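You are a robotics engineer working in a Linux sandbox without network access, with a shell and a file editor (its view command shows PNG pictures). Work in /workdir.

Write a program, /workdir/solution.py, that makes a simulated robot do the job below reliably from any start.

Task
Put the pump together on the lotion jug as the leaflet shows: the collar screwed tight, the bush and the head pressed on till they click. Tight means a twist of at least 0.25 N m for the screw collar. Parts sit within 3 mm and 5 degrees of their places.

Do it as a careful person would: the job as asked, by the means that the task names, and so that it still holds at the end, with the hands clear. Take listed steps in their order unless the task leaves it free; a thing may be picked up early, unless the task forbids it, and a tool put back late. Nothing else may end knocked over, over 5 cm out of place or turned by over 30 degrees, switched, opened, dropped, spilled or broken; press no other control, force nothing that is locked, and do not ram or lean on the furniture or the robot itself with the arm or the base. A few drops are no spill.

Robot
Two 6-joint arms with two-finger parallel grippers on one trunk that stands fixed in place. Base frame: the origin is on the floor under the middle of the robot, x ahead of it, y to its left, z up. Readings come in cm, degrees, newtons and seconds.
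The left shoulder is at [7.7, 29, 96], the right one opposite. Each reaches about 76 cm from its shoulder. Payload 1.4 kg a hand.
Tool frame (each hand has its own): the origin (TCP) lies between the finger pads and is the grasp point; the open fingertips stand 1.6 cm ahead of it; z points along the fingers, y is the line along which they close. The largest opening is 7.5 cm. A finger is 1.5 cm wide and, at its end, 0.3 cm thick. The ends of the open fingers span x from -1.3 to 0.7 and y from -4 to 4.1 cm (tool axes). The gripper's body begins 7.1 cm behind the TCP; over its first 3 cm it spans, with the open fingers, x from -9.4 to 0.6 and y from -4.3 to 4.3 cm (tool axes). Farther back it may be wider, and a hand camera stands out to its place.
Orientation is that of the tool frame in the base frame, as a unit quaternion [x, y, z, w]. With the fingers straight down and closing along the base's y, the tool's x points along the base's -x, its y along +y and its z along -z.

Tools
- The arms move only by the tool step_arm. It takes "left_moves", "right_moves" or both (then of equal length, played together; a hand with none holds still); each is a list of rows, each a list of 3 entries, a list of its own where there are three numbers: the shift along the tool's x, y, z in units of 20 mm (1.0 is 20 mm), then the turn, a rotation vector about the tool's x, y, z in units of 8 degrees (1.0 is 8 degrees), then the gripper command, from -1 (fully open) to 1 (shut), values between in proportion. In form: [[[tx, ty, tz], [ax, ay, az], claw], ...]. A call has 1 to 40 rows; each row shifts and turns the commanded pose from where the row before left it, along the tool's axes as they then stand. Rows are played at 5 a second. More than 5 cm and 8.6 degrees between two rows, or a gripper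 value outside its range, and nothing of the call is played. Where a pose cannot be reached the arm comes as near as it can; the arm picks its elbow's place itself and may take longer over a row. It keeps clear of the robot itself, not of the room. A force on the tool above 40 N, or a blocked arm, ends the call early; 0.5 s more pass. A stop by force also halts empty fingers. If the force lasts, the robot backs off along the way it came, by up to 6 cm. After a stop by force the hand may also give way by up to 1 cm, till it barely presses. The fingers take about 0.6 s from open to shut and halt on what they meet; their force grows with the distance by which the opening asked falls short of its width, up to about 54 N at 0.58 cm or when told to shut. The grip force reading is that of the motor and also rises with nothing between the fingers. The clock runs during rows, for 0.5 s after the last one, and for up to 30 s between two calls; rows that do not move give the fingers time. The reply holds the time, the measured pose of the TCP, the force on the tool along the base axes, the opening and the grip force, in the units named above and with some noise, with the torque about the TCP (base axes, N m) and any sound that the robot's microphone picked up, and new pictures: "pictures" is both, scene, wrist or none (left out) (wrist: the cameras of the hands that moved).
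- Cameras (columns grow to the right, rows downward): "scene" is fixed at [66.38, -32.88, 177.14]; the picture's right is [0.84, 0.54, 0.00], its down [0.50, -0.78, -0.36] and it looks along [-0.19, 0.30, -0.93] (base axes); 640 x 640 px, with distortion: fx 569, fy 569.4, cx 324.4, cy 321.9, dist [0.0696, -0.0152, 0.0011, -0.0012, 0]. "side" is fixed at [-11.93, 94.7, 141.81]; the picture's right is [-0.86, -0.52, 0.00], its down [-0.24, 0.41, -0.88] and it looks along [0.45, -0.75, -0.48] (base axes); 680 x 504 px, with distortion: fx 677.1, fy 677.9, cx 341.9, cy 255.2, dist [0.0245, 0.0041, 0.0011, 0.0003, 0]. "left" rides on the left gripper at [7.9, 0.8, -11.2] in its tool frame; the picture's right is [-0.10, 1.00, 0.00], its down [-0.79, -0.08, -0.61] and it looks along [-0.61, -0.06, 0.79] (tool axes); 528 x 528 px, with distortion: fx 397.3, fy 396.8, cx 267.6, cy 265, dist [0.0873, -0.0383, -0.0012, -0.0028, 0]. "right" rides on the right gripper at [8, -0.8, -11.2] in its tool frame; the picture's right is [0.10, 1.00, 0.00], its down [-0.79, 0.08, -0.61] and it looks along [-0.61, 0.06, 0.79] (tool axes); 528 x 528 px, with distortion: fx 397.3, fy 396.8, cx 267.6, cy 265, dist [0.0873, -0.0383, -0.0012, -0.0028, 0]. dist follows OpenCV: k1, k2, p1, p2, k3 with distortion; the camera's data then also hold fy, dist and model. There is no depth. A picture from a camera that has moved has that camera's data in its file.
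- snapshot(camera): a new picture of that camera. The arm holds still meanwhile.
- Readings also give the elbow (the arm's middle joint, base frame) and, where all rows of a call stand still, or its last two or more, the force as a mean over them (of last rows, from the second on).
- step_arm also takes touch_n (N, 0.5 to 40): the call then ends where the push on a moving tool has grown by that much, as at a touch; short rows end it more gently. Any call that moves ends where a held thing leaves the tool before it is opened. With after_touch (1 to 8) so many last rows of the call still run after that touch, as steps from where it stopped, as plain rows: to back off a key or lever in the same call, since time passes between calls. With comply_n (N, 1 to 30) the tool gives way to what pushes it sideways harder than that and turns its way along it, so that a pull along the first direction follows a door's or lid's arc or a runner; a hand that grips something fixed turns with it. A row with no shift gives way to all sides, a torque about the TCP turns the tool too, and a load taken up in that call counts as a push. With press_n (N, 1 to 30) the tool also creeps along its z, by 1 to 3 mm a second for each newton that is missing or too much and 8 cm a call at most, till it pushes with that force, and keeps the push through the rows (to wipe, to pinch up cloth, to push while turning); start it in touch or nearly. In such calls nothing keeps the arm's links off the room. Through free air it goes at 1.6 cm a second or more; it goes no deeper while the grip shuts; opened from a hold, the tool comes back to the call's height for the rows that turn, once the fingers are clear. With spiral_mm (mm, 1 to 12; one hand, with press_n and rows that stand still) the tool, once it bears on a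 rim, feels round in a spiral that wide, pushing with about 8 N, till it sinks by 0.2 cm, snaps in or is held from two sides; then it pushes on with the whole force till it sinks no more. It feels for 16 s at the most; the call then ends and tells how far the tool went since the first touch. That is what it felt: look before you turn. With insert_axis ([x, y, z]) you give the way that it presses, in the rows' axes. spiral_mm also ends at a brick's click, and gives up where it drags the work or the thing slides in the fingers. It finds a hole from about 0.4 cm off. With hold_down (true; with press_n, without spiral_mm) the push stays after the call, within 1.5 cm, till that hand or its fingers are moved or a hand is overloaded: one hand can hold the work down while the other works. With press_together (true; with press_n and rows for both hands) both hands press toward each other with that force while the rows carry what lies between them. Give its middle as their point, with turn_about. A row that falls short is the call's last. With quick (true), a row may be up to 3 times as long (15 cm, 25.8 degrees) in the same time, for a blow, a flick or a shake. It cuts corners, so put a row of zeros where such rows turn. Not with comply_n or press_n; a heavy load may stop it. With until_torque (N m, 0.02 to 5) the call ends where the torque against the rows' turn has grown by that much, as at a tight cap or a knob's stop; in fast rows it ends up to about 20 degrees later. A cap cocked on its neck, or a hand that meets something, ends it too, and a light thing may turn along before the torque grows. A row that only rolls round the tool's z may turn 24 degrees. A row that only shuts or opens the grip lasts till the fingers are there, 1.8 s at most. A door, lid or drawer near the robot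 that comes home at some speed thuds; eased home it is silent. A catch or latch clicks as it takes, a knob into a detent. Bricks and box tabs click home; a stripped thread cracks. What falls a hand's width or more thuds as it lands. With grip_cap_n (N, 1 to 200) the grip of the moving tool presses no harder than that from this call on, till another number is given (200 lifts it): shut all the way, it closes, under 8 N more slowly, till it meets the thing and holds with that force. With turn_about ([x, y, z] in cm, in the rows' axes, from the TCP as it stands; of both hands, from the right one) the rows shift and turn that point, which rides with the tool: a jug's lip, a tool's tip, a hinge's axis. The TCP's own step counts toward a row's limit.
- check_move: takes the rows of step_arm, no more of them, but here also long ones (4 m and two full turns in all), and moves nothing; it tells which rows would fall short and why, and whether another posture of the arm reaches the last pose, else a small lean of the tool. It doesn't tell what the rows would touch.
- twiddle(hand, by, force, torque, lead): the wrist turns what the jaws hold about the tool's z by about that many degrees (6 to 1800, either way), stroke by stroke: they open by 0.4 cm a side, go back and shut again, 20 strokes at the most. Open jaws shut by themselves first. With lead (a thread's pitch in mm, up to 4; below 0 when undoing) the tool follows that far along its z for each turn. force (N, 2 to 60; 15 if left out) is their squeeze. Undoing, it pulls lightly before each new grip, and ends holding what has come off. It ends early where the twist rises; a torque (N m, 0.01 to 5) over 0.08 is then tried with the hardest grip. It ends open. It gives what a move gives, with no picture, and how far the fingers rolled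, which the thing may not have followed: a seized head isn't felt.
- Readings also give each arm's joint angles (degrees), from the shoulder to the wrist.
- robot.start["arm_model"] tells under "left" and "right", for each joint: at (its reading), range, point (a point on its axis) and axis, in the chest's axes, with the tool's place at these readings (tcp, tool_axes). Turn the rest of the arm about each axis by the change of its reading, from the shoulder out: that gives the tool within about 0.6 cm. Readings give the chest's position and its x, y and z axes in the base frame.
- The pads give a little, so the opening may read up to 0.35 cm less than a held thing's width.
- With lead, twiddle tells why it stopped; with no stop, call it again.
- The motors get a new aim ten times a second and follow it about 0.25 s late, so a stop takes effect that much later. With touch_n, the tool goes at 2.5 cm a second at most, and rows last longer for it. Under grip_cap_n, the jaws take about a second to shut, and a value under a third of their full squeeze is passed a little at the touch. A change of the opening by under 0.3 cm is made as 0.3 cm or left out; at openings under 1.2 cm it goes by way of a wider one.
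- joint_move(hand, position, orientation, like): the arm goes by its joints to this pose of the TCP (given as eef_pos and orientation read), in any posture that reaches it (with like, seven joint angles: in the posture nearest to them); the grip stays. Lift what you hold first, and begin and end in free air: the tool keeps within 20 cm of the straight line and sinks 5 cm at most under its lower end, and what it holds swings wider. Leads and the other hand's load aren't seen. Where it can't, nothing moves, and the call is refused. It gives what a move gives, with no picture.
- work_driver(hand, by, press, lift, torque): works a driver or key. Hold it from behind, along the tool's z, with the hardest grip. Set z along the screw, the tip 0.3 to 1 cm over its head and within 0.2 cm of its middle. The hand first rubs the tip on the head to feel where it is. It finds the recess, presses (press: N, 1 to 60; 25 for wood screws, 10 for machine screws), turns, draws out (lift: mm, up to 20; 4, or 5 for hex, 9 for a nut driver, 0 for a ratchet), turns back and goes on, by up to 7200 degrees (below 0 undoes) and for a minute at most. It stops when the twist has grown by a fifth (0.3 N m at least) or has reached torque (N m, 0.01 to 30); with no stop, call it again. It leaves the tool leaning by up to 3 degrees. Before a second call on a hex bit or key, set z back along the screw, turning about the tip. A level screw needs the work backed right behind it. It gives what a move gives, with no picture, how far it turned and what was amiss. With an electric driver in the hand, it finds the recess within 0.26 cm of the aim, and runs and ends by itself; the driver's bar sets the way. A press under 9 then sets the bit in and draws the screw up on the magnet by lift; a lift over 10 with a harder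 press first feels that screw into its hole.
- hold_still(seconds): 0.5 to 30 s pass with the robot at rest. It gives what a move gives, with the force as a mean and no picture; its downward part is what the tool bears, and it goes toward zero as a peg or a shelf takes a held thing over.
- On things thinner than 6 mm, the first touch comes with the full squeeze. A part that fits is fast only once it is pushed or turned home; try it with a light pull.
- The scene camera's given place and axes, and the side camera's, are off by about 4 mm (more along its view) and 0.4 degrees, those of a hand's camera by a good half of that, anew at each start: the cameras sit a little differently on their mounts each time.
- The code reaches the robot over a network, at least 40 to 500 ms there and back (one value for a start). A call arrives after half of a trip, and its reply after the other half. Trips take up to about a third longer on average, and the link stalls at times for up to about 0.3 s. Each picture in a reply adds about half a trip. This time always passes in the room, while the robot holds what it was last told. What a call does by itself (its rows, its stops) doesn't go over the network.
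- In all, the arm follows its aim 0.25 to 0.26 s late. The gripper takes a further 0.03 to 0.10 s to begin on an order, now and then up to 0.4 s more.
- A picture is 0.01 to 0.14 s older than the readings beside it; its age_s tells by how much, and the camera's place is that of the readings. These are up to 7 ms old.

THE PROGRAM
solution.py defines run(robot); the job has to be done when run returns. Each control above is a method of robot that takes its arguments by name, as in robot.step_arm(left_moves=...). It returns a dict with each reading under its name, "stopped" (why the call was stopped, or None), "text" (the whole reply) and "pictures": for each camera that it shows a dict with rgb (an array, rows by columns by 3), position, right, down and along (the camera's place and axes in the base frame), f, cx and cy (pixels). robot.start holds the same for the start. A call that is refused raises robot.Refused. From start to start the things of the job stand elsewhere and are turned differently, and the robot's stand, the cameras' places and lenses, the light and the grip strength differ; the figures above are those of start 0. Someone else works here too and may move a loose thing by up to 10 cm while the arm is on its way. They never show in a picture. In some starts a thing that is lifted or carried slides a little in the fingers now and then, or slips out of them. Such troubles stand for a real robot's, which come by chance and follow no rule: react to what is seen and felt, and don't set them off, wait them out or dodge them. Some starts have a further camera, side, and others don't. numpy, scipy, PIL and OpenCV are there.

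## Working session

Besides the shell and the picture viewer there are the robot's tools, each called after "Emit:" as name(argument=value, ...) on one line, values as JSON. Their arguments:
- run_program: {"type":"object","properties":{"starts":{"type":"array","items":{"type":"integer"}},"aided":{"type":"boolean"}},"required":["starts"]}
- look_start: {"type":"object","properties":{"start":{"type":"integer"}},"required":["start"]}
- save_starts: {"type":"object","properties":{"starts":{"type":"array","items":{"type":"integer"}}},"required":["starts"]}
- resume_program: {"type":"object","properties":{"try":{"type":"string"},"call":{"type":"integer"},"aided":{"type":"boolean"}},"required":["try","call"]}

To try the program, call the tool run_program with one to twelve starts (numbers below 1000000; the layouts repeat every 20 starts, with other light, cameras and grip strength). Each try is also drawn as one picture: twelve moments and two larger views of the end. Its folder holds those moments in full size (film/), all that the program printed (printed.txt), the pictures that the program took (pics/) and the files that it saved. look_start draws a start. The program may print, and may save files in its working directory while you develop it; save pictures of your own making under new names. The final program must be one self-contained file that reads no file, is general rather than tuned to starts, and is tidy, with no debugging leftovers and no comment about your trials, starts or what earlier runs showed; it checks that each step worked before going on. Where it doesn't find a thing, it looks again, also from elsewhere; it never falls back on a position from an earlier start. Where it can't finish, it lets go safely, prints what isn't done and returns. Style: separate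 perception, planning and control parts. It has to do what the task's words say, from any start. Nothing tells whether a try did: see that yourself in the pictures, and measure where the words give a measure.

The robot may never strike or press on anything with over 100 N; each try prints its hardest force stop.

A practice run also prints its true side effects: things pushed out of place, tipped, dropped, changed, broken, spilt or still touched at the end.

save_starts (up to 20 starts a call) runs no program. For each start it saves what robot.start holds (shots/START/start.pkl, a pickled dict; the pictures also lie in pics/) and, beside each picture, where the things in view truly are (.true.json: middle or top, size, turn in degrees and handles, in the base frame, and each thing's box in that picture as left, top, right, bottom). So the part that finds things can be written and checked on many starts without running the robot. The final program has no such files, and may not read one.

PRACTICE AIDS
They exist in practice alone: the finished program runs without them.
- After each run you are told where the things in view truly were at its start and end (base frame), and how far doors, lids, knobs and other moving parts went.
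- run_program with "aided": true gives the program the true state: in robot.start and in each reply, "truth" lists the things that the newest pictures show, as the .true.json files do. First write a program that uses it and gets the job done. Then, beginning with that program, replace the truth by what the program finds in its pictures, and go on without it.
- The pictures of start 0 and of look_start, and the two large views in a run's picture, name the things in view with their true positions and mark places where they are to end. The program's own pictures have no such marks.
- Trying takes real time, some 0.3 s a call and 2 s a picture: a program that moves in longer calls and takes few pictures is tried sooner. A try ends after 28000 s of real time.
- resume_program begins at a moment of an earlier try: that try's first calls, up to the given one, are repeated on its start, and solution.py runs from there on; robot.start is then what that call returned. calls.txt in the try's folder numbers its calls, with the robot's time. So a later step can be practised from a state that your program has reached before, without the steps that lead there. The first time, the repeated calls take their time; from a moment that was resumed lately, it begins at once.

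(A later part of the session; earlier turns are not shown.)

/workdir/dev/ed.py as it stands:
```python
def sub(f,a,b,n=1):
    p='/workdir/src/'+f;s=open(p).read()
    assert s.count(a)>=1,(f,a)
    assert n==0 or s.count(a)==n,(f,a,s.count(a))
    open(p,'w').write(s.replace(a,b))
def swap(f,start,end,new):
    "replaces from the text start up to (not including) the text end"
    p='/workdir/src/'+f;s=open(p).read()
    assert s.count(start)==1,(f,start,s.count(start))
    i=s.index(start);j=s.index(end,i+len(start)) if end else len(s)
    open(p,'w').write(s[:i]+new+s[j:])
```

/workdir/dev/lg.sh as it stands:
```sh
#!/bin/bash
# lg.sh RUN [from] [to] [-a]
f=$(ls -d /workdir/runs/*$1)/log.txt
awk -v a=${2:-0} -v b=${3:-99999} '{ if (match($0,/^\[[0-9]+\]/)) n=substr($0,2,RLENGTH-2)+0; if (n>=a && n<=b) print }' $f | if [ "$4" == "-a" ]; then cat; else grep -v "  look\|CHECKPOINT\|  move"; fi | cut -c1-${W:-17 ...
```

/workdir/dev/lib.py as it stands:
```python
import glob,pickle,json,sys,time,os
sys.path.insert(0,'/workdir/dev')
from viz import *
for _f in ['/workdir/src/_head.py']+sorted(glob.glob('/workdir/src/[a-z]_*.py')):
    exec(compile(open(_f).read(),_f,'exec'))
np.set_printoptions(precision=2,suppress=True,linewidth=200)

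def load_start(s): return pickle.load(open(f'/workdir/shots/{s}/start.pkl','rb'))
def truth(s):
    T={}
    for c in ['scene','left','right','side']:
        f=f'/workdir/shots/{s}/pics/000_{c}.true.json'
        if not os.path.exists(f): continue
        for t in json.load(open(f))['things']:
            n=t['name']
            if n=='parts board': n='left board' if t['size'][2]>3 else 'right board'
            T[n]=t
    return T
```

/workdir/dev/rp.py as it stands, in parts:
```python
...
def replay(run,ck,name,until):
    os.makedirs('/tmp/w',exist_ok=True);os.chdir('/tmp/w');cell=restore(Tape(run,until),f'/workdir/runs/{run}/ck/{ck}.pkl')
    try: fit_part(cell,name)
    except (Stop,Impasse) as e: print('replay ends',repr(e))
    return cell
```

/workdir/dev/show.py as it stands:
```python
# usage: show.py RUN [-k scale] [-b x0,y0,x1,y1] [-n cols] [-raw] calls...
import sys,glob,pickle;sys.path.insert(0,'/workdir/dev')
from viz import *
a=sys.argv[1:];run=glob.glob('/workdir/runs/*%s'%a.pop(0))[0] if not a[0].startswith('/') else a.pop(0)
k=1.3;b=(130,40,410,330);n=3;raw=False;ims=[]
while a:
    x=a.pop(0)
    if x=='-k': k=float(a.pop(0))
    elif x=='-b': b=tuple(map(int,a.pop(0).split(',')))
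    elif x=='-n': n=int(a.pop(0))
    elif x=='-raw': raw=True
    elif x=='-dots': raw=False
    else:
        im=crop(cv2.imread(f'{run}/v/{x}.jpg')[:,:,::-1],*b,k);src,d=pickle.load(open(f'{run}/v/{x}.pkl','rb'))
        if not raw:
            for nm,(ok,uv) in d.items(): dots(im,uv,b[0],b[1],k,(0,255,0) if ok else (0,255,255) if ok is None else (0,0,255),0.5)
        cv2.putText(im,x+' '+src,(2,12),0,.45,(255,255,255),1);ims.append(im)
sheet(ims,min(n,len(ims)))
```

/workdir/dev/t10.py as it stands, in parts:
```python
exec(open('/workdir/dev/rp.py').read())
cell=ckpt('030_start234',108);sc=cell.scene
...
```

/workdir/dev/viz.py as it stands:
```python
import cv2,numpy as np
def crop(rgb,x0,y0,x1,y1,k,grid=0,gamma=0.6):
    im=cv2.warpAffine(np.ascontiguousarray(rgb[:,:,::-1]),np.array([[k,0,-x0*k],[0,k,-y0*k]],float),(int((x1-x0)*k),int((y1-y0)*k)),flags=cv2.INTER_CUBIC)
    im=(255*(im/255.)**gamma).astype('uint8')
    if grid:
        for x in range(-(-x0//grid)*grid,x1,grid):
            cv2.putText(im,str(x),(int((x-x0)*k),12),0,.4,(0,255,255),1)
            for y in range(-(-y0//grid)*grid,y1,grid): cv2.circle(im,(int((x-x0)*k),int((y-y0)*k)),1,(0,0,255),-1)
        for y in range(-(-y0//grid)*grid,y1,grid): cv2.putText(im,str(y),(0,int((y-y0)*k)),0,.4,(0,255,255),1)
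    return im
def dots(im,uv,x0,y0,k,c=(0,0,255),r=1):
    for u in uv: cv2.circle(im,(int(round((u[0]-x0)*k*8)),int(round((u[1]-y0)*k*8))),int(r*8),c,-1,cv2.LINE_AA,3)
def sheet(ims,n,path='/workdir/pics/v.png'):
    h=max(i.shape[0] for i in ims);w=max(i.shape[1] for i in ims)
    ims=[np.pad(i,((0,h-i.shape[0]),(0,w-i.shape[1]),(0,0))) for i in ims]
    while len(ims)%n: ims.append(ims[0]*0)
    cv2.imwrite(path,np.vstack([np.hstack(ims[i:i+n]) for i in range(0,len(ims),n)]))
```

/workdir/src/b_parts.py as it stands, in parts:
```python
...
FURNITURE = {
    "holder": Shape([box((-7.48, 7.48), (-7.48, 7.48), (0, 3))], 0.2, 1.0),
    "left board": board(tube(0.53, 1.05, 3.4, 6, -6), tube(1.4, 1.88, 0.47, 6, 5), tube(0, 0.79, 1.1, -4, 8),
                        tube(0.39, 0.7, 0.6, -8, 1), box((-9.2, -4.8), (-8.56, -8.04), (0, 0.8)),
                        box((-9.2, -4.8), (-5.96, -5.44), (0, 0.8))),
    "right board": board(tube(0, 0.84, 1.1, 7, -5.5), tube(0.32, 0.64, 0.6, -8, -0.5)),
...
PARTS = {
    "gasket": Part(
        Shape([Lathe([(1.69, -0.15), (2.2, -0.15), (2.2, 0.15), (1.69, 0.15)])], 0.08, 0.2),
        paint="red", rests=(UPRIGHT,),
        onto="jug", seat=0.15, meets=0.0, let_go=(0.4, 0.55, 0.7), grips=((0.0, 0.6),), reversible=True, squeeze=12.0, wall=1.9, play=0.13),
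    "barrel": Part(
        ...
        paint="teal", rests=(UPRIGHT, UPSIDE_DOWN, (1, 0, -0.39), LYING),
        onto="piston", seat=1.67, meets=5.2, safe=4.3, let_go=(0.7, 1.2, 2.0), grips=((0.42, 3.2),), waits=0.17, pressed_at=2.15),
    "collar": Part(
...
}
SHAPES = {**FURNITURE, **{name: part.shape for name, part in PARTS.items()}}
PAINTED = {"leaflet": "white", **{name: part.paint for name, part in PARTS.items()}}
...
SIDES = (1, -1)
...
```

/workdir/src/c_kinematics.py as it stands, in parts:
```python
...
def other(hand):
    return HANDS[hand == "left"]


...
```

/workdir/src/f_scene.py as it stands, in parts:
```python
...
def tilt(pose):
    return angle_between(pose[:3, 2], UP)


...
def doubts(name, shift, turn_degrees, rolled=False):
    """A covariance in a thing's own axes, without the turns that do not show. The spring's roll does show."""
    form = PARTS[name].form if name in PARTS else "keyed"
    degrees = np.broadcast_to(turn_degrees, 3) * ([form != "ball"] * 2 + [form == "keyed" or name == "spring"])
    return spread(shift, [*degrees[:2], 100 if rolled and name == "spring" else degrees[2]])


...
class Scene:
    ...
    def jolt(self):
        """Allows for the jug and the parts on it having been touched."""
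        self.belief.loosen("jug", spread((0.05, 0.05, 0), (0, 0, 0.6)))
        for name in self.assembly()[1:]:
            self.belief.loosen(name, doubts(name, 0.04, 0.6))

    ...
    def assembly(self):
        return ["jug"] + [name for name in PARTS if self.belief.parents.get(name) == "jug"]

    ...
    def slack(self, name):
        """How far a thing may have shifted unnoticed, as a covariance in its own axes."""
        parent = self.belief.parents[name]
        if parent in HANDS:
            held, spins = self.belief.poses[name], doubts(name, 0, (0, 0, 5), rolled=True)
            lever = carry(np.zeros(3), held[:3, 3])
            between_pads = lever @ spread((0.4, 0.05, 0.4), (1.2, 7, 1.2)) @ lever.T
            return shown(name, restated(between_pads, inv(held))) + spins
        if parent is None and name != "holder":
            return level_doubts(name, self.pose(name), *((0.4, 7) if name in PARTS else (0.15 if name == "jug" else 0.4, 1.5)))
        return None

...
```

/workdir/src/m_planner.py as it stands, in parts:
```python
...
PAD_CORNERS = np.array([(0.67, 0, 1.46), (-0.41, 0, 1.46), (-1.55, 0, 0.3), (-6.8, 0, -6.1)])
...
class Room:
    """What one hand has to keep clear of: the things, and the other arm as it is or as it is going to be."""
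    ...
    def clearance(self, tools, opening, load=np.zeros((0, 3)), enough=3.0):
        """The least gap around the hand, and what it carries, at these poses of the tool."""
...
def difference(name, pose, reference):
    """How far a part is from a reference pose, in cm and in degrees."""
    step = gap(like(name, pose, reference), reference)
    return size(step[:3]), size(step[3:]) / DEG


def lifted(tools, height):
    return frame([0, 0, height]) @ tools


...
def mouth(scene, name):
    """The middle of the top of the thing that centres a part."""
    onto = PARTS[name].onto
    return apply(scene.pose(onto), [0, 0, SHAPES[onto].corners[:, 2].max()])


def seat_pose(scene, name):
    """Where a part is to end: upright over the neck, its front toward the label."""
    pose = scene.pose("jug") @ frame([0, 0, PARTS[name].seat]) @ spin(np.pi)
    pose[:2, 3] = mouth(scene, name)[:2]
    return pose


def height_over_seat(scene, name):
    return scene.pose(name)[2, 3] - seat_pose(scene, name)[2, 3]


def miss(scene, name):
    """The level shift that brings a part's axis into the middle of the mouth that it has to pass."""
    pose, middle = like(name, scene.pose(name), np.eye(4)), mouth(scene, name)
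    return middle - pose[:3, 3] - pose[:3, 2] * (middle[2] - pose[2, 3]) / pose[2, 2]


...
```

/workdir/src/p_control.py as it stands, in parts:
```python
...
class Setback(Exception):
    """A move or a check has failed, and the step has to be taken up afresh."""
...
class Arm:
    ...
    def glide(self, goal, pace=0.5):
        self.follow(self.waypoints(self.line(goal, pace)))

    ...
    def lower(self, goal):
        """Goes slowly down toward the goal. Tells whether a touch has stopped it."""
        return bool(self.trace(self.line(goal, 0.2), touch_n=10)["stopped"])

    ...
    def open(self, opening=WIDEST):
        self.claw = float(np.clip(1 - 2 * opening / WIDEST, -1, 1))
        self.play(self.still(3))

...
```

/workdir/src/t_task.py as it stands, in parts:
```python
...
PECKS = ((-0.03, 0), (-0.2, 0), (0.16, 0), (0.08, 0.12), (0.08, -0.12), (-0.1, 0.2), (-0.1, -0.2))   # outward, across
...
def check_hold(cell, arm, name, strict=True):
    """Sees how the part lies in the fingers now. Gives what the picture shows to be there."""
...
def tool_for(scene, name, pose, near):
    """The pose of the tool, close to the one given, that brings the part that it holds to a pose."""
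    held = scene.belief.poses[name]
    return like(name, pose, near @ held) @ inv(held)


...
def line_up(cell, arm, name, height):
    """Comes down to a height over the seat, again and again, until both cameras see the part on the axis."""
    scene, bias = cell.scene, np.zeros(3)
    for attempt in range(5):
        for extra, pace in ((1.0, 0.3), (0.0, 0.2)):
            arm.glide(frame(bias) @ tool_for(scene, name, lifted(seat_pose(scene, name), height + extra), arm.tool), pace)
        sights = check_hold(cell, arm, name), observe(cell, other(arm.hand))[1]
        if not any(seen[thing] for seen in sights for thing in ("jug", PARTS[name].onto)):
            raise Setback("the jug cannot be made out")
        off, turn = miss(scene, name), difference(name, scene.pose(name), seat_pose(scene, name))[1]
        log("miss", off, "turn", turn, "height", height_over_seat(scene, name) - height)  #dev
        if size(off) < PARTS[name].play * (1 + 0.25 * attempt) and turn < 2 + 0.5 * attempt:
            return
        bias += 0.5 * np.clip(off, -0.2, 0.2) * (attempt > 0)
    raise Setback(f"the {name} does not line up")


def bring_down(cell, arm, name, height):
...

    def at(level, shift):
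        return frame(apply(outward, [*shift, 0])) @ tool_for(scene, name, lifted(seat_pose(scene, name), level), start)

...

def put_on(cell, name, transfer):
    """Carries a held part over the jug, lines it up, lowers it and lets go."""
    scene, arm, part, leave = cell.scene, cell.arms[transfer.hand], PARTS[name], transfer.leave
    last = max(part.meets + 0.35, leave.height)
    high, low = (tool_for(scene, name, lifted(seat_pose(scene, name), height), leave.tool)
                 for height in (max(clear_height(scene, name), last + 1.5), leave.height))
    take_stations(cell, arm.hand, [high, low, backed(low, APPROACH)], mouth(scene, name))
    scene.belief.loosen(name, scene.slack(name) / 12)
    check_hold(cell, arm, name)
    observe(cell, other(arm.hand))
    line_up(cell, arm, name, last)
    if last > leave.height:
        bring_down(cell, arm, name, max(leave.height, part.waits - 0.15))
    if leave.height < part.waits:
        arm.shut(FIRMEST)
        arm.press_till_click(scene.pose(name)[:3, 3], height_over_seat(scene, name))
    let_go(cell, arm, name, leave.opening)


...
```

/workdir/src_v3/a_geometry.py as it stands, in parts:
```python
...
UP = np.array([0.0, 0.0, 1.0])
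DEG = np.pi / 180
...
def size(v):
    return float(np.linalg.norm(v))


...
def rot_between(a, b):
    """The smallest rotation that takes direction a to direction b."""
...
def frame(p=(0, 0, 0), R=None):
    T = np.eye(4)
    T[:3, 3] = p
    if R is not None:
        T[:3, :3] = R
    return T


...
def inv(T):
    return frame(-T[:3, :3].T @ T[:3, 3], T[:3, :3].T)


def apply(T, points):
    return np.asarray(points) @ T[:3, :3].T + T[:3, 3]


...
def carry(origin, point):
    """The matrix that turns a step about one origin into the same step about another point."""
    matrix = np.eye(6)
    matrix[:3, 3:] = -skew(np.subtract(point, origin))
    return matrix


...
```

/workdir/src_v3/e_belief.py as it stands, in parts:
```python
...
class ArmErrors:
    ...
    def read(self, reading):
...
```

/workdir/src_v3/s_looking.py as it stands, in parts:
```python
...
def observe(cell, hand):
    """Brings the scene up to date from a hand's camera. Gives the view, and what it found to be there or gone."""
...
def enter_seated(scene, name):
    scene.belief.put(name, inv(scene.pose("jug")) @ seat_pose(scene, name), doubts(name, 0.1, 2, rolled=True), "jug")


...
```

```bash
cd /workdir; sed -n 1,135p src/a_geometry.py; cat src/e_belief.py
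```

```text
# ======================================================================================
# Geometry: frames and solids (lengths in cm, angles in radians unless named otherwise)
# ======================================================================================

UP = np.array([0.0, 0.0, 1.0])
DEG = np.pi / 180


def unit(v):
    v = np.asarray(v, float)
    return v / np.maximum(np.linalg.norm(v, axis=-1, keepdims=True), 1e-12)


def size(v):
    return float(np.linalg.norm(v))


def skew(v):
    return np.array([[0, -v[2], v[1]], [v[2], 0, -v[0]], [-v[1], v[0], 0.0]])


def rot(vector):
    return cv2.Rodrigues(np.asarray(vector, float))[0]


def rot_vector(R):
    return Rotation.from_matrix(R[:3, :3]).as_rotvec()


def rot_between(a, b):
    """The smallest rotation that takes direction a to direction b."""
    a, b = unit(a), unit(b)
    axis = np.cross(a, b)
    if np.linalg.norm(axis) < 1e-9:
        axis = np.cross(a, [0.6, 0.8, 0.01])
    return rot(unit(axis) * angle_between(a, b))


def angle_between(a, b):
    return float(np.arccos(np.clip(unit(a) @ unit(b), -1, 1)))


def wrap(angle):
    return (angle + np.pi) % (2 * np.pi) - np.pi


def heading(v):
    return float(np.arctan2(v[1], v[0]))


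def turn_onto(axis, a, b):
    """The angle about an axis that brings a nearest to b."""
    flat = np.sum(a * b, -1) - np.sum(a * axis, -1) * np.sum(b * axis, -1)
    return np.arctan2(np.sum(np.cross(a, b) * axis, -1), flat)


def turns(axis, angles):
    """A stack of rotations about one axis."""
    cross, angles = skew(axis), np.asarray(angles)[..., None, None]
    return np.eye(3) + np.sin(angles) * cross + (1 - np.cos(angles)) * (cross @ cross)


def frame(p=(0, 0, 0), R=None):
    T = np.eye(4)
    T[:3, 3] = p
    if R is not None:
        T[:3, :3] = R
    return T


def spin(angle, axis=UP):
    return frame(R=rot(np.asarray(axis) * angle))


def inv(T):
    return frame(-T[:3, :3].T @ T[:3, 3], T[:3, :3].T)


def apply(T, points):
    return np.asarray(points) @ T[:3, :3].T + T[:3, 3]


def nudge(T, step):
    """T shifted by step[:3] and turned by step[3:] about its own origin, in its parent's axes."""
    return frame(T[:3, 3] + step[:3], rot(step[3:]) @ T[:3, :3])


def gap(A, B):
    """The step that nudges A onto B."""
    return np.r_[B[:3, 3] - A[:3, 3], rot_vector(B[:3, :3] @ A[:3, :3].T)]


def carry(origin, point):
    """The matrix that turns a step about one origin into the same step about another point."""
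    matrix = np.eye(6)
    matrix[:3, 3:] = -skew(np.subtract(point, origin))
    return matrix


def both(T):
    """The matrix that takes a step from T's axes to its parent's."""
    matrix = np.zeros((6, 6))
    matrix[:3, :3] = matrix[3:, 3:] = T[:3, :3]
    return matrix


def spread(shift, turn_degrees):
    """A covariance of steps, from standard deviations for all axes or for each."""
    return np.diag(np.r_[np.broadcast_to(shift, 3), np.broadcast_to(turn_degrees, 3) * DEG] ** 2)


def restated(covariance, T):
    """A covariance in T's axes, restated in its parent's."""
    return both(T) @ covariance @ both(T).T


def along(a, b, spacing):
    """Shares of the way from a to b, about a spacing apart."""
    n = max(1, int(round(np.linalg.norm(np.subtract(b, a)) / spacing)))
    return (np.arange(n) + 0.5) / n


class Lathe:
    """A turned solid, from an anticlockwise (radius, height) profile; a slot may open toward +x."""

    SIDES, CELL, MARGIN = 48, 0.02, 0.6

    def __init__(self, profile, place=None, slot=0.0):
        self.profile = np.array(profile, float)
        self.place = np.eye(4) if place is None else place
        self.back, self.slot = inv(self.place), slot
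        r, z = self.profile.T
        self.centre = apply(self.place, [0, 0, (z.min() + z.max()) / 2])
        self.radius = float(np.hypot(r, z - (z.min() + z.max()) / 2).max())
        self.low = np.array([0.0, z.min() - self.MARGIN])
# ======================================================================================
# Perception 2: one Kalman filter over the arms' errors, the cameras and all things
# ======================================================================================

class ArmErrors:
    """How a tool's true pose differs from its reading.

    The values are: the base's shift (3) and turn (3), the joints' offsets (6), the sag of elbow and
    wrist and the sway's gain (3), the links' lengths (3), and the joints' present play (6).
    """

    PLAY = np.array([0.15, 0.08, 0.07, 0.12, 0.08, 0.08]) * DEG
    SIGMA = np.r_[0.7, 0.5, 0.3, np.array([0.4, 0.5, 0.6, 0.05, 0.5, 0.2, 2.3, 2.3, 2.3, 0.2, 0.35, 0.15]) * DEG,
                  0.09, 0.09, 0.09, PLAY]
    USUAL = np.r_[0, 0, 0, np.array([0, -0.9, 0, 0, 0.7, 0, 0, 0, 0, 0.1, 0.75, -0.27]) * DEG, np.zeros(9)]

    def __init__(self, chain, reading):
        self.chain, self.values = chain, self.USUAL.copy()
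        self.read(reading)

    def read(self, reading):
        self.reading, self.q = reading, self.chain.solve(reading)[0]
        tool, points, axes = self.chain.links(self.q)
        palm = apply(tool, [-3, 0, -9])
        loads = [0.8 * (points[3] - points[2]) / 2 + 0.5 * (points[4] - points[2]) + 0.6 * (palm - points[2]),
                 0.5 * (points[4] - points[3]) + 0.6 * (palm - points[3])]
        self.loading = np.zeros((6, 3))
        self.loading[[2, 3, 4], [0, 1, 2]] = [*(np.cross(loads, -UP) @ axes[2] / 20), self.q[4] - np.pi / 2]
        self.lengths = unit(np.diff(points[1:5], axis=0)).T

    def base(self):
        return nudge(frame(self.chain.base), self.values[:6]) @ frame(-self.chain.base)

    def offsets(self):
        return self.values[6:12] + self.loading @ self.values[12:15] + self.values[18:]

    def locate(self):
        """The true pose, and how it moves with the values."""
        q = self.q + self.offsets()
        pose = self.base() @ self.chain.pose(q) @ inv(self.chain.pose(self.q)) @ self.reading
        pose[:3, 3] += self.lengths @ self.values[15:18]
        J = self.chain.jacobian(q)
        stretch = np.vstack([self.lengths, np.zeros((3, 3))])
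        return pose, np.hstack([carry(self.chain.base, pose[:3, 3]), J, J @ self.loading, stretch, J])

    def pose_at(self, q):
        return self.base() @ self.chain.pose(q + self.offsets())

    def solve(self, poses):
        """Joint readings at which the tool truly has these poses, and the angle left to a limit."""
        return self.chain.solve(inv(self.base()) @ poses, self.offsets())


class Belief:
    """Poses, each relative to a parent (None is the base), with one covariance over all their steps."""

    def __init__(self):
        self.arms, self.poses, self.parents, self.slots = {}, {}, {}, {}
        self.covariance = np.zeros((0, 0))

    def _reset(self, name, block):
        if name not in self.slots:
            self.slots[name] = slice(len(self.covariance), len(self.covariance) + len(block))
            self.covariance = np.pad(self.covariance, (0, len(block)))
        slot = self.slots[name]
        self.covariance[slot] = self.covariance[:, slot] = 0
        self.covariance[slot, slot] = block

    def add_arm(self, hand, arm):
        self.arms[hand] = arm
        self._reset(hand, np.diag(arm.SIGMA ** 2))

    def put(self, name, pose, covariance, parent=None):
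        """Starts afresh with a pose; the covariance is in the thing's own axes."""
        self.poses[name], self.parents[name] = pose, parent
        self._reset(name, restated(covariance, pose))

    def forget(self, name):
        self.poses.pop(name, None)
        self.parents.pop(name, None)

    def loosen(self, name, covariance):
        """Allows for the thing having moved; the covariance is in its own axes."""
        self.covariance[self.slots[name], self.slots[name]] += restated(covariance, self.poses[name])

    def distrust(self, hand):
        """Allows for what was learnt about an arm being wrong."""
        self.covariance[self.slots[hand], self.slots[hand]] += np.diag(ArmErrors.SIGMA ** 2)

    def saved(self):
        return dict(self.poses), self.covariance.copy(), {hand: arm.values.copy() for hand, arm in self.arms.items()}

    def restore(self, saved):
        self.poses, self.covariance = dict(saved[0]), saved[1].copy()
        for hand, values in saved[2].items():
            self.arms[hand].values = values.copy()

    def arm_moved(self, hand, travel):
        """Once the arm has moved, each joint rests anywhere in its play."""
        arm, slot = self.arms[hand], self.slots[hand]
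        kept, play = np.exp(-(travel + 0.15 * travel.max()) / (3 * arm.PLAY)), np.arange(slot.stop - 6, slot.stop)
        arm.values[-6:] *= kept
        self.covariance[play] *= kept[:, None]
        self.covariance[:, play] *= kept
        self.covariance[play, play] += (1 - kept ** 2) * arm.PLAY ** 2

    def locate(self, name):
        """The pose in the base frame, and how it moves with the whole state."""
        J = np.zeros((6, len(self.covariance)))
        if name is None:
            return np.eye(4), J
        if name in self.arms:
            pose, J[:, self.slots[name]] = self.arms[name].locate()
            return pose, J
        parent, J = self.locate(self.parents[name])
        pose = parent @ self.poses[name]
        J = carry(parent[:3, 3], pose[:3, 3]) @ J
        J[:, self.slots[name]] += both(parent)
        return pose, J

    def pose(self, name):
        return self.locate(name)[0]

    def between(self, viewer, name):
        """The pose in the viewer's frame, and how it moves with the whole state."""
        (A, JA), (B, JB) = self.locate(viewer), self.locate(name)
        return inv(A) @ B, both(A).T @ (JB - carry(A[:3, 3], B[:3, 3]) @ JA)

    def doubt(self, viewer, name):
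        J = self.between(viewer, name)[1]
        return J @ self.covariance @ J.T

    def attach(self, name, parent):
        """From now on the thing moves with this parent."""
        pose, J = self.between(parent, name)
        change = np.eye(len(self.covariance))
        change[self.slots[name]] = J
        self.covariance = change @ self.covariance @ change.T
        self.poses[name], self.parents[name] = pose, parent

    def correct(self, J, misses, noise):
        reach = self.covariance @ J.T
        gain = np.linalg.solve(J @ reach + noise, reach.T).T
        step = gain @ misses
        self.covariance -= gain @ reach.T
        self.covariance = (self.covariance + self.covariance.T) / 2
        for hand, arm in self.arms.items():
            arm.values += step[self.slots[hand]]
        for name, pose in self.poses.items():
            self.poses[name] = nudge(pose, step[self.slots[name]])

    def constrain(self, viewer, name, rule, sigma):
        """Takes in that rule(pose in the viewer's frame) is zero, within sigma."""
        pose, J = self.between(viewer, name)
        value = np.atleast_1d(rule(pose))
        slopes = np.array([(np.atleast_1d(rule(nudge(pose, step))) - value) / 1e-4 for step in np.eye(6) * 1e-4])
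        self.correct(slopes.T @ J, -value, np.diag(np.broadcast_to(sigma, value.shape) ** 2))

    def absorb(self, camera, name, fit, nuisance):
        """Takes in a fit; the nuisance is the covariance of the errors that it cannot know of."""
        pose, J = self.between(camera, name)
        sizes, axes = np.linalg.eigh(fit.information * 0.3)
        sizes, axes = sizes[sizes > 1], axes[:, sizes > 1]
        H = (axes * np.sqrt(sizes)).T
        misses = H @ gap(pose, fit.pose) + axes.T @ fit.pull * 0.3 / np.sqrt(sizes)
        self.correct(H @ J, misses, np.eye(len(H)) + H @ nuisance @ H.T)
```

```bash
cd /workdir; cat > dev/downs.py <<'E'
import sys,re,glob,collections,numpy as np
out=collections.defaultdict(list);hs=collections.defaultdict(list)
for run in sorted(sum([glob.glob('/workdir/runs/%s_*'%a) for a in sys.argv[1:]],[])):
    if run.endswith('031_start258'): continue
    part=None
    for l in open(run+'/log.txt',errors='replace'):
        m=re.match(r'\[\d+\] (.*) OnJug',l)
        if m: part=m[1]
        m=re.match(r'\[\d+\] down (\d) \[(.*)\] (\S+) probe (\S+)',l)
        if m: out[part].append((int(m[1]),np.linalg.norm([float(x) for x in m[2].split()]),float(m[3])-float(m[4])))
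        m=re.match(r'\[\d+\] miss .* height (\S+)',l)
        if m: hs[part].append(float(m[1]))
for p,v in out.items():
    print(p,' '.join('%s%.2f/%.1f'%('*'*(a>0),b,c) for a,b,c in v))
for p,v in hs.items(): print(p,'line-up height',np.round(np.percentile(v,[0,5,50,95,100]),2))
E
python dev/downs.py 030 031
```

```text
barrel 0.14/0.7 *0.25/-0.1 0.32/-0.1 0.21/0.8 *0.27/0.0 0.13/0.0 0.30/0.7 *0.25/0.5 0.14/0.1 0.07/0.8 *0.16/0.2 0.19/0.1 0.45/0.9 *0.17/-0.1 0.41/0.9 *0.12/0.3 0.38/0.8 *0.19/0.3 0.23/0.8 *0.28/0.0 0.22/0.7 *0.21/0.4 0.23/0.0 0.05/0.5 0.12/0.1 0.04/0.0 0.24/0.0 0.42/0.8 *0.29/0.1 0.10/-0.0 0.13/-0.1 0.10/-0.2 0.39/0.7 *0.04/0.8 *0.44/0.7 *0.26/0.4 0.22/0.2
spring 0.08/-0.1 0.06/-0.1 0.36/-0.1 0.22/0.2 0.18/-0.0 0.08/-0.2 0.18/0.3 0.76/0.1 0.15/0.1 0.15/-0.0 0.07/0.0 0.16/-0.1 0.17/-0.0 0.84/0.3 0.87/0.8 *0.16/0.0 0.17/-0.2 0.14/-0.1 0.09/0.0 0.24/-0.0 0.19/-0.1 0.06/0.0 0.25/1.8 *0.26/-0.1 0.24/-0.1
piston 0.07/0.1 0.06/0.1 0.06/-0.1 0.29/0.1 0.09/0.1 0.14/-0.1 0.12/0.1 0.03/0.0 0.14/0.1 0.20/0.3 0.06/0.1 0.10/-0.1 0.19/0.3 0.10/-0.2 0.13/0.2 0.08/0.1 0.19/0.0 0.17/-0.0 0.13/-0.0 0.14/-0.1 0.19/-0.1 0.09/0.0
bush 0.11/-0.3 0.26/0.1 0.11/0.4 0.08/-0.2 0.03/0.1 0.14/0.2 0.18/-0.1 0.10/-0.2 0.08/0.1 0.05/0.1 0.36/-0.1 0.15/0.2 0.04/-0.0 0.14/-0.1 0.09/0.3 0.13/0.3 0.07/0.2 0.05/-0.1 0.09/-0.1 0.11/0.3 0.09/0.0 0.10/0.0
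collar 0.05/0.1 0.23/-0.0 0.14/0.0 0.14/0.0 0.04/0.0 0.05/-0.1 0.09/-0.0 0.05/0.0 0.06/0.9 *0.10/0.3 0.15/0.2 0.17/-0.1 0.01/0.5 0.10/0.6 *0.16/1.1 *0.11/-0.0 0.14/0.1 0.10/0.0 0.08/-0.0 0.09/-0.0 0.04/0.1 0.11/0.0 0.13/0.0
clip 0.13/1.6 *0.03/1.6 *0.28/1.6 *0.15/1.6 *0.06/1.6 0.30/1.6 *0.33/1.6 *0.24/1.6 *0.32/1.6 *0.15/0.0 0.25/1.6 *0.13/1.8 *0.12/1.7 *0.13/1.7 *0.20/-0.2 0.17/-0.1 0.09/0.1 0.08/-0.0 0.19/-0.0 0.12/0.1 0.01/0.2 0.13/0.2 0.11/0.1 0.20/1.6 *0.49/1.5 *0.33/1.6 *0.27/1.6 *0.38/1.7 0.28/1.6 *0.43/1.6 *0.16/1.6 *0.19/1.6 *0.27/1.6 0.33/1.6 *0.52/1.6 *0.11/1.6 *0.32/1.6 *0.24/-0.2 0.07/0.2 0.14/0.1 0.17/-0.2 0.12/-0.1 0.20/-0.1 0.10/-0.2 0.07/0.2 0.03/0.1
head 0.27/0.1 0.13/0.4 0.17/0.3 0.15/0.4 0.10/0.7 *0.10/0.9 *0.04/0.4 0.11/0.4 0.13/0.3 0.18/0.7 *0.25/0.9 *0.08/0.9 *0.24/1.0 *0.22/0.9 0.25/0.4 0.04/0.4 0.18/0.3 0.04/0.4 0.08/0.4 0.30/0.4 0.16/0.3 0.10/0.5 0.06/0.2 0.08/0.6 0.31/0.4 0.13/0.4
gasket line-up height [-0.37 -0.32 -0.08  0.22  0.27]
barrel line-up height [-0.26 -0.16  0.05  0.19  0.23]
steel ball line-up height [-1.24 -0.36 -0.12  0.15  0.29]
spring line-up height [-0.57 -0.34 -0.04  0.28  0.48]
piston line-up height [-0.48 -0.38 -0.1   0.09  0.25]
bush line-up height [-0.4  -0.28 -0.09  0.31  0.37]
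collar line-up height [-0.22 -0.2  -0.06  0.07  0.12]
blue ball line-up height [-0.29 -0.2  -0.06  0.08  0.16]
clip line-up height [-0.44 -0.3  -0.11  0.13  0.16]
head line-up height [-0.42 -0.36 -0.12  0.14  0.19]
```

```bash
cd /workdir; cat dev/rp.py dev/ed.py dev/ckl.py; cp -r src src_v4; grep -a "CHECKPOINT" runs/031_start258/log.txt | sed -n 18,30p
```

```text
# offline replay of a run's replies from a checkpoint: cell=replay(run,ck,name,until)
exec(open('/workdir/dev/ckl.py').read())
import re,ast,glob,json
class Stop(BaseException): pass
class Tape:
    Refused=type('R',(Exception,),{});start={}
    def __init__(s,run,until):
        s.lines={int(re.match(r'\[(\d+)\]',l)[1]):l for l in open(f'/workdir/runs/{run}/replies.txt',errors='replace') if l.startswith('[')}
        s.pics=[p for p in sorted(glob.glob(f'/workdir/runs/{run}/pics/*.png'),key=lambda p:int(os.path.basename(p).split('_')[0])) if '/000_' not in p];s.until=until
    def step_arm(s,**k):
        n=Dev.calls+1
        if n>s.until or n not in s.lines: raise Stop(n)
        l=s.lines[n];l=l[l.index('}')+2:];r={'text':l,'stopped':None}
        for f in l.split(' | '):
            a,_,b=f.partition(': ')
            try: r[a]=ast.literal_eval(b.strip())
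            except Exception:
                if a=='heard': r[a]=b.strip()
                elif a.startswith('stopped'): r['stopped']=f
        return r
    def snapshot(s,camera):
        n=Dev.calls+1
        if n>s.until or n in s.lines: raise Stop(n)
        p=s.pics[n-1-sum(c<n for c in s.lines)];assert camera in p,(n,camera,p)
        return {'pictures':{camera:dict(json.load(open(p[:-3]+'json')),rgb=cv2.imread(p)[:,:,::-1])}}
def replay(run,ck,name,until):
    os.makedirs('/tmp/w',exist_ok=True);os.chdir('/tmp/w');cell=restore(Tape(run,until),f'/workdir/runs/{run}/ck/{ck}.pkl')
    try: fit_part(cell,name)
    except (Stop,Impasse) as e: print('replay ends',repr(e))
    return cell
def sub(f,a,b,n=1):
    p='/workdir/src/'+f;s=open(p).read()
    assert s.count(a)>=1,(f,a)
    assert n==0 or s.count(a)==n,(f,a,s.count(a))
    open(p,'w').write(s.replace(a,b))
def swap(f,start,end,new):
    "replaces from the text start up to (not including) the text end"
    p='/workdir/src/'+f;s=open(p).read()
    assert s.count(start)==1,(f,start,s.count(start))
    i=s.index(start);j=s.index(end,i+len(start)) if end else len(s)
    open(p,'w').write(s[:i]+new+s[j:])
exec(open('/workdir/dev/lib.py').read());exec(open('/workdir/dev/hooks.py').read())
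class Fake:
    Refused=Exception;start={}
def ckpt(run,call):
    os.makedirs('/tmp/w',exist_ok=True);os.chdir('/tmp/w');return restore(Fake(),f'/workdir/runs/{run}/ck/{call}.pkl')
def moves(run):
    f=open(f'/workdir/runs/{run}/moves.pkl','rb');o={}
    while True:
        try: m=pickle.load(f);o[m[0]]=m
        except EOFError: return o
def picture(run,call,cell=None):
    return cv2.imread(f'/workdir/runs/{run}/v/{call}.jpg')[:,:,::-1]
[209] CHECKPOINT piston 209 real 380 cpu 55
[209] CHECKPOINT before take bush 209 real 381 cpu 55
[220] CHECKPOINT before put_on bush 220 real 391 cpu 56
[249] CHECKPOINT before put_on bush 249 real 443 cpu 59
[283] CHECKPOINT before search bush 283 real 491 cpu 64
[291] CHECKPOINT before take bush 291 real 1598 cpu 188
[303] CHECKPOINT before set_down bush 303 real 1615 cpu 192
[311] CHECKPOINT before take bush 311 real 1628 cpu 193
[322] CHECKPOINT before put_on bush 322 real 1642 cpu 195
[355] CHECKPOINT before put_on bush 355 real 1704 cpu 198
[385] CHECKPOINT before put_on bush 385 real 1769 cpu 200
[415] CHECKPOINT before set_down bush 415 real 1830 cpu 204
[424] CHECKPOINT before take bush 424 real 1842 cpu 205
```

```bash
cd /workdir; cat > /tmp/e1.py <<'E'
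exec(open('/workdir/dev/ed.py').read())
sub('b_parts.py','meets=5.2, safe=4.3','meets=5.3, safe=4.3')
sub('b_parts.py','''SHAPES = {**FURNITURE''','''PISTON_FOOT = (0, 0, -2.9)      # the point about which the piston can lean, until the bush is on
SHAPES = {**FURNITURE''')
sub('f_scene.py','''        if parent is None and name != "holder":
''','''        if name == "piston" == self.assembly()[-1]:
            lever = carry(PISTON_FOOT, np.zeros(3))
            return lever @ doubts(name, 0.04, 6) @ lever.T
        if parent is None and name != "holder":
''')
sub('m_planner.py','''def height_over_seat(scene, name):''','''def entry_pose(scene, name, height):
    """Where a part is to be on its way down: over its seat, and in line with the stem if that has come to lean."""
    pose, middle, onto = lifted(seat_pose(scene, name), height), mouth(scene, name), scene.pose(PARTS[name].onto)
    return frame(middle, rot_between(UP, onto[:3, 2])) @ frame(-middle) @ pose if tilt(onto) > 3.5 * DEG else pose


def height_over_seat(scene, name):''')
sub('t_task.py','''tool_for(scene, name, lifted(seat_pose(scene, name), height + extra), arm.tool), pace)''','''tool_for(scene, name, entry_pose(scene, name, height + extra), arm.tool), pace)''')
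sub('t_task.py','''difference(name, scene.pose(name), seat_pose(scene, name))[1]
        log("miss"''','''difference(name, scene.pose(name), entry_pose(scene, name, height))[1]
        log("miss"''')
swap('t_task.py','''    def at(level, shift):''','''def put_on(''','''    def at(level):
        return frame(apply(outward, [*shift, 0])) @ tool_for(scene, name, entry_pose(scene, name, level), start)

    def has_entered(leeway):
        return height_over_seat(scene, name) < part.safe + leeway and size(miss(scene, name)) < 0.95

    for attempt, shift in enumerate(PECKS):
        if attempt:
            arm.glide(at(part.meets + 1.2), 0.3)
            scene.jolt()
            check_hold(cell, arm, name)
            observe(cell, other(arm.hand))
            arm.glide(at(part.meets + 0.7), 0.2)
        arm.lower(at(probe))
        log("down", attempt, miss(scene, name), height_over_seat(scene, name), "probe", probe, "lean", tilt(scene.pose(part.onto)) / DEG)  #dev
        if has_entered(0):
            break
    if has_entered(0) and name == "bush":       # it stands the piston upright as it goes down
        enter_seated(scene, part.onto)
        arm.lower(at(probe - 0.2))
    if has_entered(0) and probe > height + 0.1:
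        arm.lower(at(height))
    scene.jolt()
    check_hold(cell, arm, name)
    log("down at", height_over_seat(scene, name), "for", height)  #dev
    if not has_entered(0.1):
        raise Setback(f"the {name} met something on its way down")


''')
sub('t_task.py','last = max(part.meets + 0.35, leave.height)','last = part.meets + 0.55 if part.safe else leave.height')
sub('t_task.py','''    if last > leave.height:
        bring_down''','''    if part.safe:
        bring_down''')
E
python /tmp/e1.py; grep -n "silhouette" src/*.py
```

```text
src/d_view.py:156:def silhouette(shape, pose):
src/f_scene.py:214:        for points in silhouette(SHAPES[name], pose):
src/g_finder.py:91:                          for points in silhouette(shape, back @ pose))
```

```bash
cd /workdir; for r in runs/03[01]_*; do awk -v r=$r '/spring OnJug/{p=1} /piston OnJug/{p=0} p&&/ down |miss|SETB|STOPPED|rests|OnJug/{print r, $0}' $r/log.txt | cut -c1-130 > /tmp/o.txt; if grep -q "down 0 \[.*0\.[5-9]" /tmp/o.txt; then cat /tmp/o.txt; fi; done
```

```text
runs/030_start233 [101] spring OnJug l 0.4 18/20>-30/20 h4.8 w2.5
runs/030_start233 [112] spring OnJug l 0.0 ->-28/19 h4.8 w2.5
runs/030_start233 [120] miss [-0.06  0.05  0.  ] turn 0.09 height -0.06
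runs/030_start233 [121] down 0 [ 0.71 -0.28  0.  ] 5.66 probe 5.60
runs/030_start233 [123] down at 4.44 for 4.80
runs/030_start233 [127] rests spring height 0.00 miss [-0. -0.  0.] turn 0.00
runs/031_start242 [108] spring OnJug l 0.4 -4/20>-41/20 h4.8 w2.5
runs/031_start242 [112] SETBACK spring the spring does not lie as it seemed to
runs/031_start242 [114] spring OnJug l 0.8 47/18>-41/20 h4.8 w2.5
runs/031_start242 [125] spring OnJug l 0.3 ->-36/21 h5.3 w2.5
runs/031_start242 [133] miss [-0.03  0.02  0.  ] turn 0.34 height 0.17
runs/031_start242 [134] down 0 [-0.62  0.57  0.  ] 5.88 probe 5.60
runs/031_start242 [136] down at 6.64 for 5.30
runs/031_start242 [136] SETBACK spring the spring met something on its way down
runs/031_start242 [139] spring OnJug l 1.5 ->-78/32 h5.8 w2.5
runs/031_start242 [148] miss [-0.11 -0.47  0.  ] turn 12.30 height 0.48
runs/031_start242 [152] miss [0.09 0.07 0.  ] turn 0.26 height 0.02
runs/031_start242 [153] down 0 [-0.43  0.76  0.  ] 6.59 probe 5.80
runs/031_start242 [155] down 1 [ 0.11 -0.11  0.  ] 5.83 probe 5.80
runs/031_start242 [156] down at 5.98 for 5.80
runs/031_start242 [160] rests spring height 0.00 miss [ 0. -0.  0.] turn 0.00
```

```bash
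cd /workdir; python - <<'E'
exec(open('/workdir/dev/ed.py').read())
sub('t_task.py','size(miss(scene, name)) < 0.95','size(miss(scene, name)) < 0.55')
E
W=220 dev/lg.sh 031_start241 0 45 -a | grep -v CHECK | tail -32; grep -a "^\[\(2[6-9]\|3[0-3]\)\]" runs/031_start241/replies.txt | sed 's/left_[a-z_ ]*: [^|]*| //g' | cut -c1-520; python dev/show.py 031_start241 -n 3 -k 0.8 -b 0,0,528,528 26 28 30 33
```

```text
[21]   found barrel [38.05 26.92 76.5 ] tilt 84 support 0.89
[21] KNOWN ['gasket', 'barrel', 'steel ball', 'spring', 'piston', 'bush', 'collar', 'blue ball', 'clip', 'head']
[21]    TRUTH gasket [45.5, 12.4, 75.7] tilt 0 yaw -81.00 @ 21 belief-true [ 0.06 -0.33  0.04]
[21]    TRUTH barrel [38.0, 27.2, 76.5] tilt 84 yaw 72.00 @ 21 belief-true [ 0.05 -0.28  0.  ]
[21]    TRUTH steel ball [51.3, 31.7, 75.5] tilt 0 yaw -58.00 @ 21 belief-true [-0.18 -0.44 -0.  ]
[21]    TRUTH spring [58.5, 29.9, 77.0] tilt 0 yaw 47.00 @ 21 belief-true [ 0.05 -0.29  0.06]
[21]    TRUTH piston [51.4, 8.1, 78.3] tilt 0 yaw 15.00 @ 21 belief-true [ 0.02 -0.26 -0.02]
[21]    TRUTH bush [56.7, -30.4, 75.7] tilt 0 yaw 63.00 @ 21 belief-true [-0.03 -0.42  0.01]
[21]    TRUTH collar [62.0, -24.9, 75.8] tilt 16 yaw -103.00 @ 21 belief-true [ 0.03 -0.36  0.05]
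[21]    TRUTH blue ball [56.3, -46.8, 75.4] tilt 0 yaw -99.00 @ 21 belief-true [-0.07 -0.41 -0.  ]
[21]    TRUTH clip [55.4, -37.9, 75.8] tilt 0 yaw 166.00 @ 21 belief-true [-0.1  -0.34 -0.02]
[21]    TRUTH head [45.5, -39.9, 76.2] tilt 0 yaw 84.00 @ 21 belief-true [-0.1  -0.37  0.03]
[21] gasket OnJug r 2.2 90/40>30/40 h0.7 w0.6
[25]   look right left board 0.68/2/320, gasket 0.92/3/320, barrel 0.72/2/320, steel ball 0.40/2/36, steel ball 0.77/0/36, spring 0.55/6/320, spring 0.55/1/320, piston 0.84/1/144
[27]   look right left board 0.68/3/320, gasket 0.89/2/320, barrel 0.73/1/320, steel ball 0.84/0/37, spring 0.62/4/320, piston 0.78/3/85
[29]   look right left board 0.70/1/320, gasket 0.83/2/320, barrel 0.73/1/320, steel ball 0.79/0/41, spring 0.71/1/320
[30] grasp error [-0.12 -0.14  0.14 -0.16  0.23 -0.03]
[31] SOUND thud
[31] opening 0.64 0.60
[33]   look right left board 0.73/5/320, gasket 0.83/6/320, barrel! 0.04/0/241, barrel! 0.14/1/257, steel ball 0.82/0/43, spring 0.65/1/320, piston 0.64/0/35
[33] gasket OnJug r 0.4 ->20/39 h0.4 w0.7
[36]   look right holder? 0.90/1/20, left board 0.84/2/320, leaflet 0.89/4/93, jug 0.71/5/320, gasket 0.81/0/320, piston 0.76/1/208
[37]   look left holder 0.96/1/60, right board 0.84/3/320, leaflet 0.89/7/100, jug 0.72/1/320, gasket 0.74/2/157
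[40]   look right holder? 0.86/0/26, left board 0.77/2/315, leaflet 0.81/4/83, jug 0.61/2/320, gasket 0.81/0/320, piston 0.79/1/185
[41]   look left holder 0.96/0/60, right board 0.83/3/320, leaflet 0.89/4/100, jug 0.63/1/320, gasket 0.67/1/157
[41] miss [0.   0.06 0.  ] turn 0.28 height 0.13
[44]   look left holder 0.96/0/60, right board 0.84/2/320, leaflet 0.90/4/100, jug 0.61/0/320
[45]   look right holder? 0.93/1/25, left board 0.84/2/320, leaflet 0.88/1/115, jug 0.62/1/320, piston 0.71/1/320
[45]   on jug gasket True ['0.89/265 0.89/265 0.89/266', '0.91/320 0.91/320 0.91/320']
[45] rests gasket height 0.01 miss [0.03 0.11 0.  ] turn 0.04
[45]    TRUTH gasket [52.5, -8.1, 86.8] tilt 0 yaw -147.00 @ 45 belief-true [-0.02 -0.28 -0.04]
[45] barrel OnJug l 2.7 -18/4>-40/80 h3.4 w3.2
[26] step_arm {'right_moves': 9, 'pictures': 'none'} time: 86.2 | right_eef_pos: [43.64, 11.3, 78.32] | right_orientation: [0.663, -0.662, -0.248, -0.246] | right_force: [-4.2, -3.1, 0.9] | right_mean force: [-2.93, -3.18, 1.28] | right_ft_torque: [-0.02, 0.03, 0.03] | right_grip_width: 2.14 | right_grasp_force: 0.1 | right_joint angles: [41.9, 56.2, 0.0, 72.2, 21.8, 60.7, -40.2] | right_elbow: [23.81, -13.97, 110.69] | right joints allow a turn about the tool's z of: [160.0, -70.0] | chest position: [-0.0, 0.01, 9
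[28] step_arm {'right_moves': 11, 'pictures': 'none'} time: 90.2 | right_eef_pos: [43.53, 12.45, 76.96] | right_orientation: [0.663, -0.662, -0.248, -0.246] | right_force: [-2.9, -3.6, 2.0] | right_mean force: [-3.54, -3.45, 1.11] | right_ft_torque: [0.03, -0.01, 0.02] | right_grip_width: 2.14 | right_grasp_force: 0.0 | right_joint angles: [42.9, 59.2, 0.0, 69.6, 20.7, 61.3, -39.2] | right_elbow: [24.09, -13.21, 109.5] | right joints allow a turn about the tool's z of: [160.0, -80.0] | chest position: [-0.0, 0.01, 
[30] step_arm {'right_moves': 3, 'pictures': 'none'} time: 92.7 | right_eef_pos: [43.5, 12.44, 76.95] | right_orientation: [0.664, -0.662, -0.245, -0.248] | right_force: [0.5, 1.1, 0.0] | right_mean force: [1.35, 0.34, 0.46] | right_ft_torque: [0.05, -0.04, -0.01] | right_grip_width: 2.14 | right_grasp_force: 0.1 | right_joint angles: [43.0, 59.0, 0.0, 70.0, 20.3, 61.5, -39.3] | right_elbow: [24.01, -13.2, 109.61] | right joints allow a turn about the tool's z of: [160.0, -80.0] | chest position: [-0.0, 0.01, 95.99
[31] step_arm {'right_moves': 6, 'pictures': 'none', 'grip_cap_n': 12.0} time: 95.7 | right_eef_pos: [43.54, 12.47, 76.98] | right_orientation: [0.665, -0.661, -0.242, -0.25] | right_force: [1.4, 0.3, 0.9] | right_mean force: [2.11, 0.4, 0.98] | right_ft_torque: [0.0, 0.0, -0.03] | right_grip_width: 0.64 | right_grasp_force: 18.8 | right_joint angles: [43.2, 58.8, 0.0, 70.4, 19.9, 62.1, -39.3] | right_elbow: [23.9, -13.2, 109.7] | right joints allow a turn about the tool's z of: [160.0, -80.0] | chest position: [-0
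[32] step_arm {'right_moves': 6, 'pictures': 'none'} time: 97.9 | right_eef_pos: [43.68, 12.3, 78.54] | right_orientation: [0.664, -0.663, -0.241, -0.25] | right_force: [-0.7, -0.2, -2.1] | right_mean force: [0.67, 0.42, -2.11] | right_ft_torque: [0.04, -0.02, -0.01] | right_grip_width: 0.64 | right_grasp_force: 18.7 | right_joint angles: [42.9, 57.1, 0.0, 69.9, 22.3, 62.0, -39.4] | right_elbow: [23.71, -13.61, 110.38] | right joints allow a turn about the tool's z of: [160.0, -80.0] | chest position: [-0.0, 0.01, [ WARN:0@0.008] global loadsave.cpp:275 findDecoder imread_('/workdir/runs/031_start241/v/26.jpg'): can't open/read file: check file path/integrity
Traceback (most recent call last):
  File "/workdir/dev/show.py", line 14, in <module>
    im=crop(cv2.imread(f'{run}/v/{x}.jpg')[:,:,::-1],*b,k);src,d=pickle.load(open(f'{run}/v/{x}.pkl','rb'))
            ~~~~~~~~~~~~~~~~~~~~~~~~~~~~~~^^^^^^^^^^
TypeError: 'NoneType' object is not subscriptable
```

View /workdir/pics/v.png

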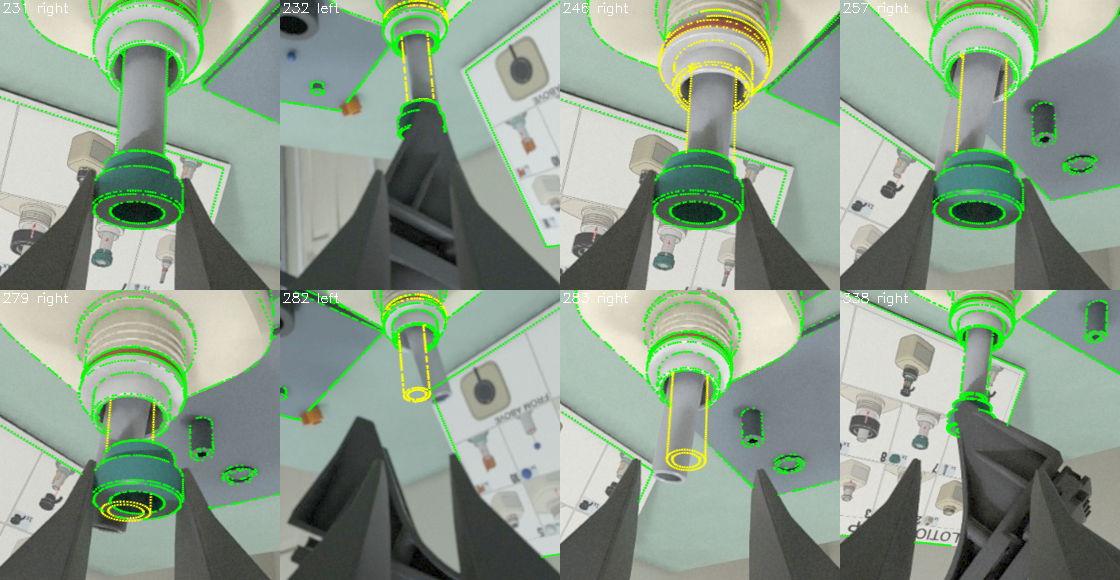

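```bash
cd /workdir; python dev/show.py 031_start241 -n 3 -k 0.8 -b 0,0,528,528 25 29 33; cat > /tmp/t.py <<'E'
exec(open('/workdir/dev/rp.py').read())
np.set_printoptions(precision=2,suppress=True)
cell=replay('031_start241',21,'gasket',30);s=cell.scene
B=inv(s.pose('left board'))
print('gasket in board',(B@s.pose('gasket'))[:3,3],'barrel',(B@s.pose('barrel'))[:3,3],(B@s.pose('barrel'))[:3,2])
T=B@s.pose('right');print(T)
for op in (2.14,1.5,1.0,0.6):
  for side in SIDES:
    print(op,side,apply(T,PAD_CORNERS[:2]+[0,side*op/2,0]).ravel(),end=' ')
  print('clear',Room(s,'right',['gasket']).clearance(s.pose('right'),op))
E
OMP_NUM_THREADS=1 python /tmp/t.py
```

```text
replay ends Stop(31)
gasket in board [-7.03 -7.01  0.96] barrel [-12.06   8.85   1.72] [ 0.88 -0.46  0.1 ]
[[-0.12 -0.99  0.11 -8.85]
 [-0.75  0.16  0.64 -7.13]
 [-0.65 -0.01 -0.76  1.72]
 [ 0.    0.    0.    1.  ]]
2.14 1 [-9.83 -6.54  0.17 -9.7  -5.72  0.86] 2.14 -1 [-7.72 -6.88  0.18 -7.59 -6.07  0.87] clear 0.10824094025011188
1.5 1 [-9.52 -6.59  0.17 -9.39 -5.78  0.87] 1.5 -1 [-8.04 -6.83  0.18 -7.91 -6.02  0.87] clear 0.07285170017158005
1.0 1 [-9.27 -6.63  0.17 -9.14 -5.82  0.87] 1.0 -1 [-8.28 -6.79  0.17 -8.15 -5.98  0.87] clear 0.04134457970106542
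0.6 1 [-9.07 -6.66  0.17 -8.94 -5.85  0.87] 0.6 -1 [-8.48 -6.76  0.17 -8.35 -5.94  0.87] clear 0.06614312597482974
```

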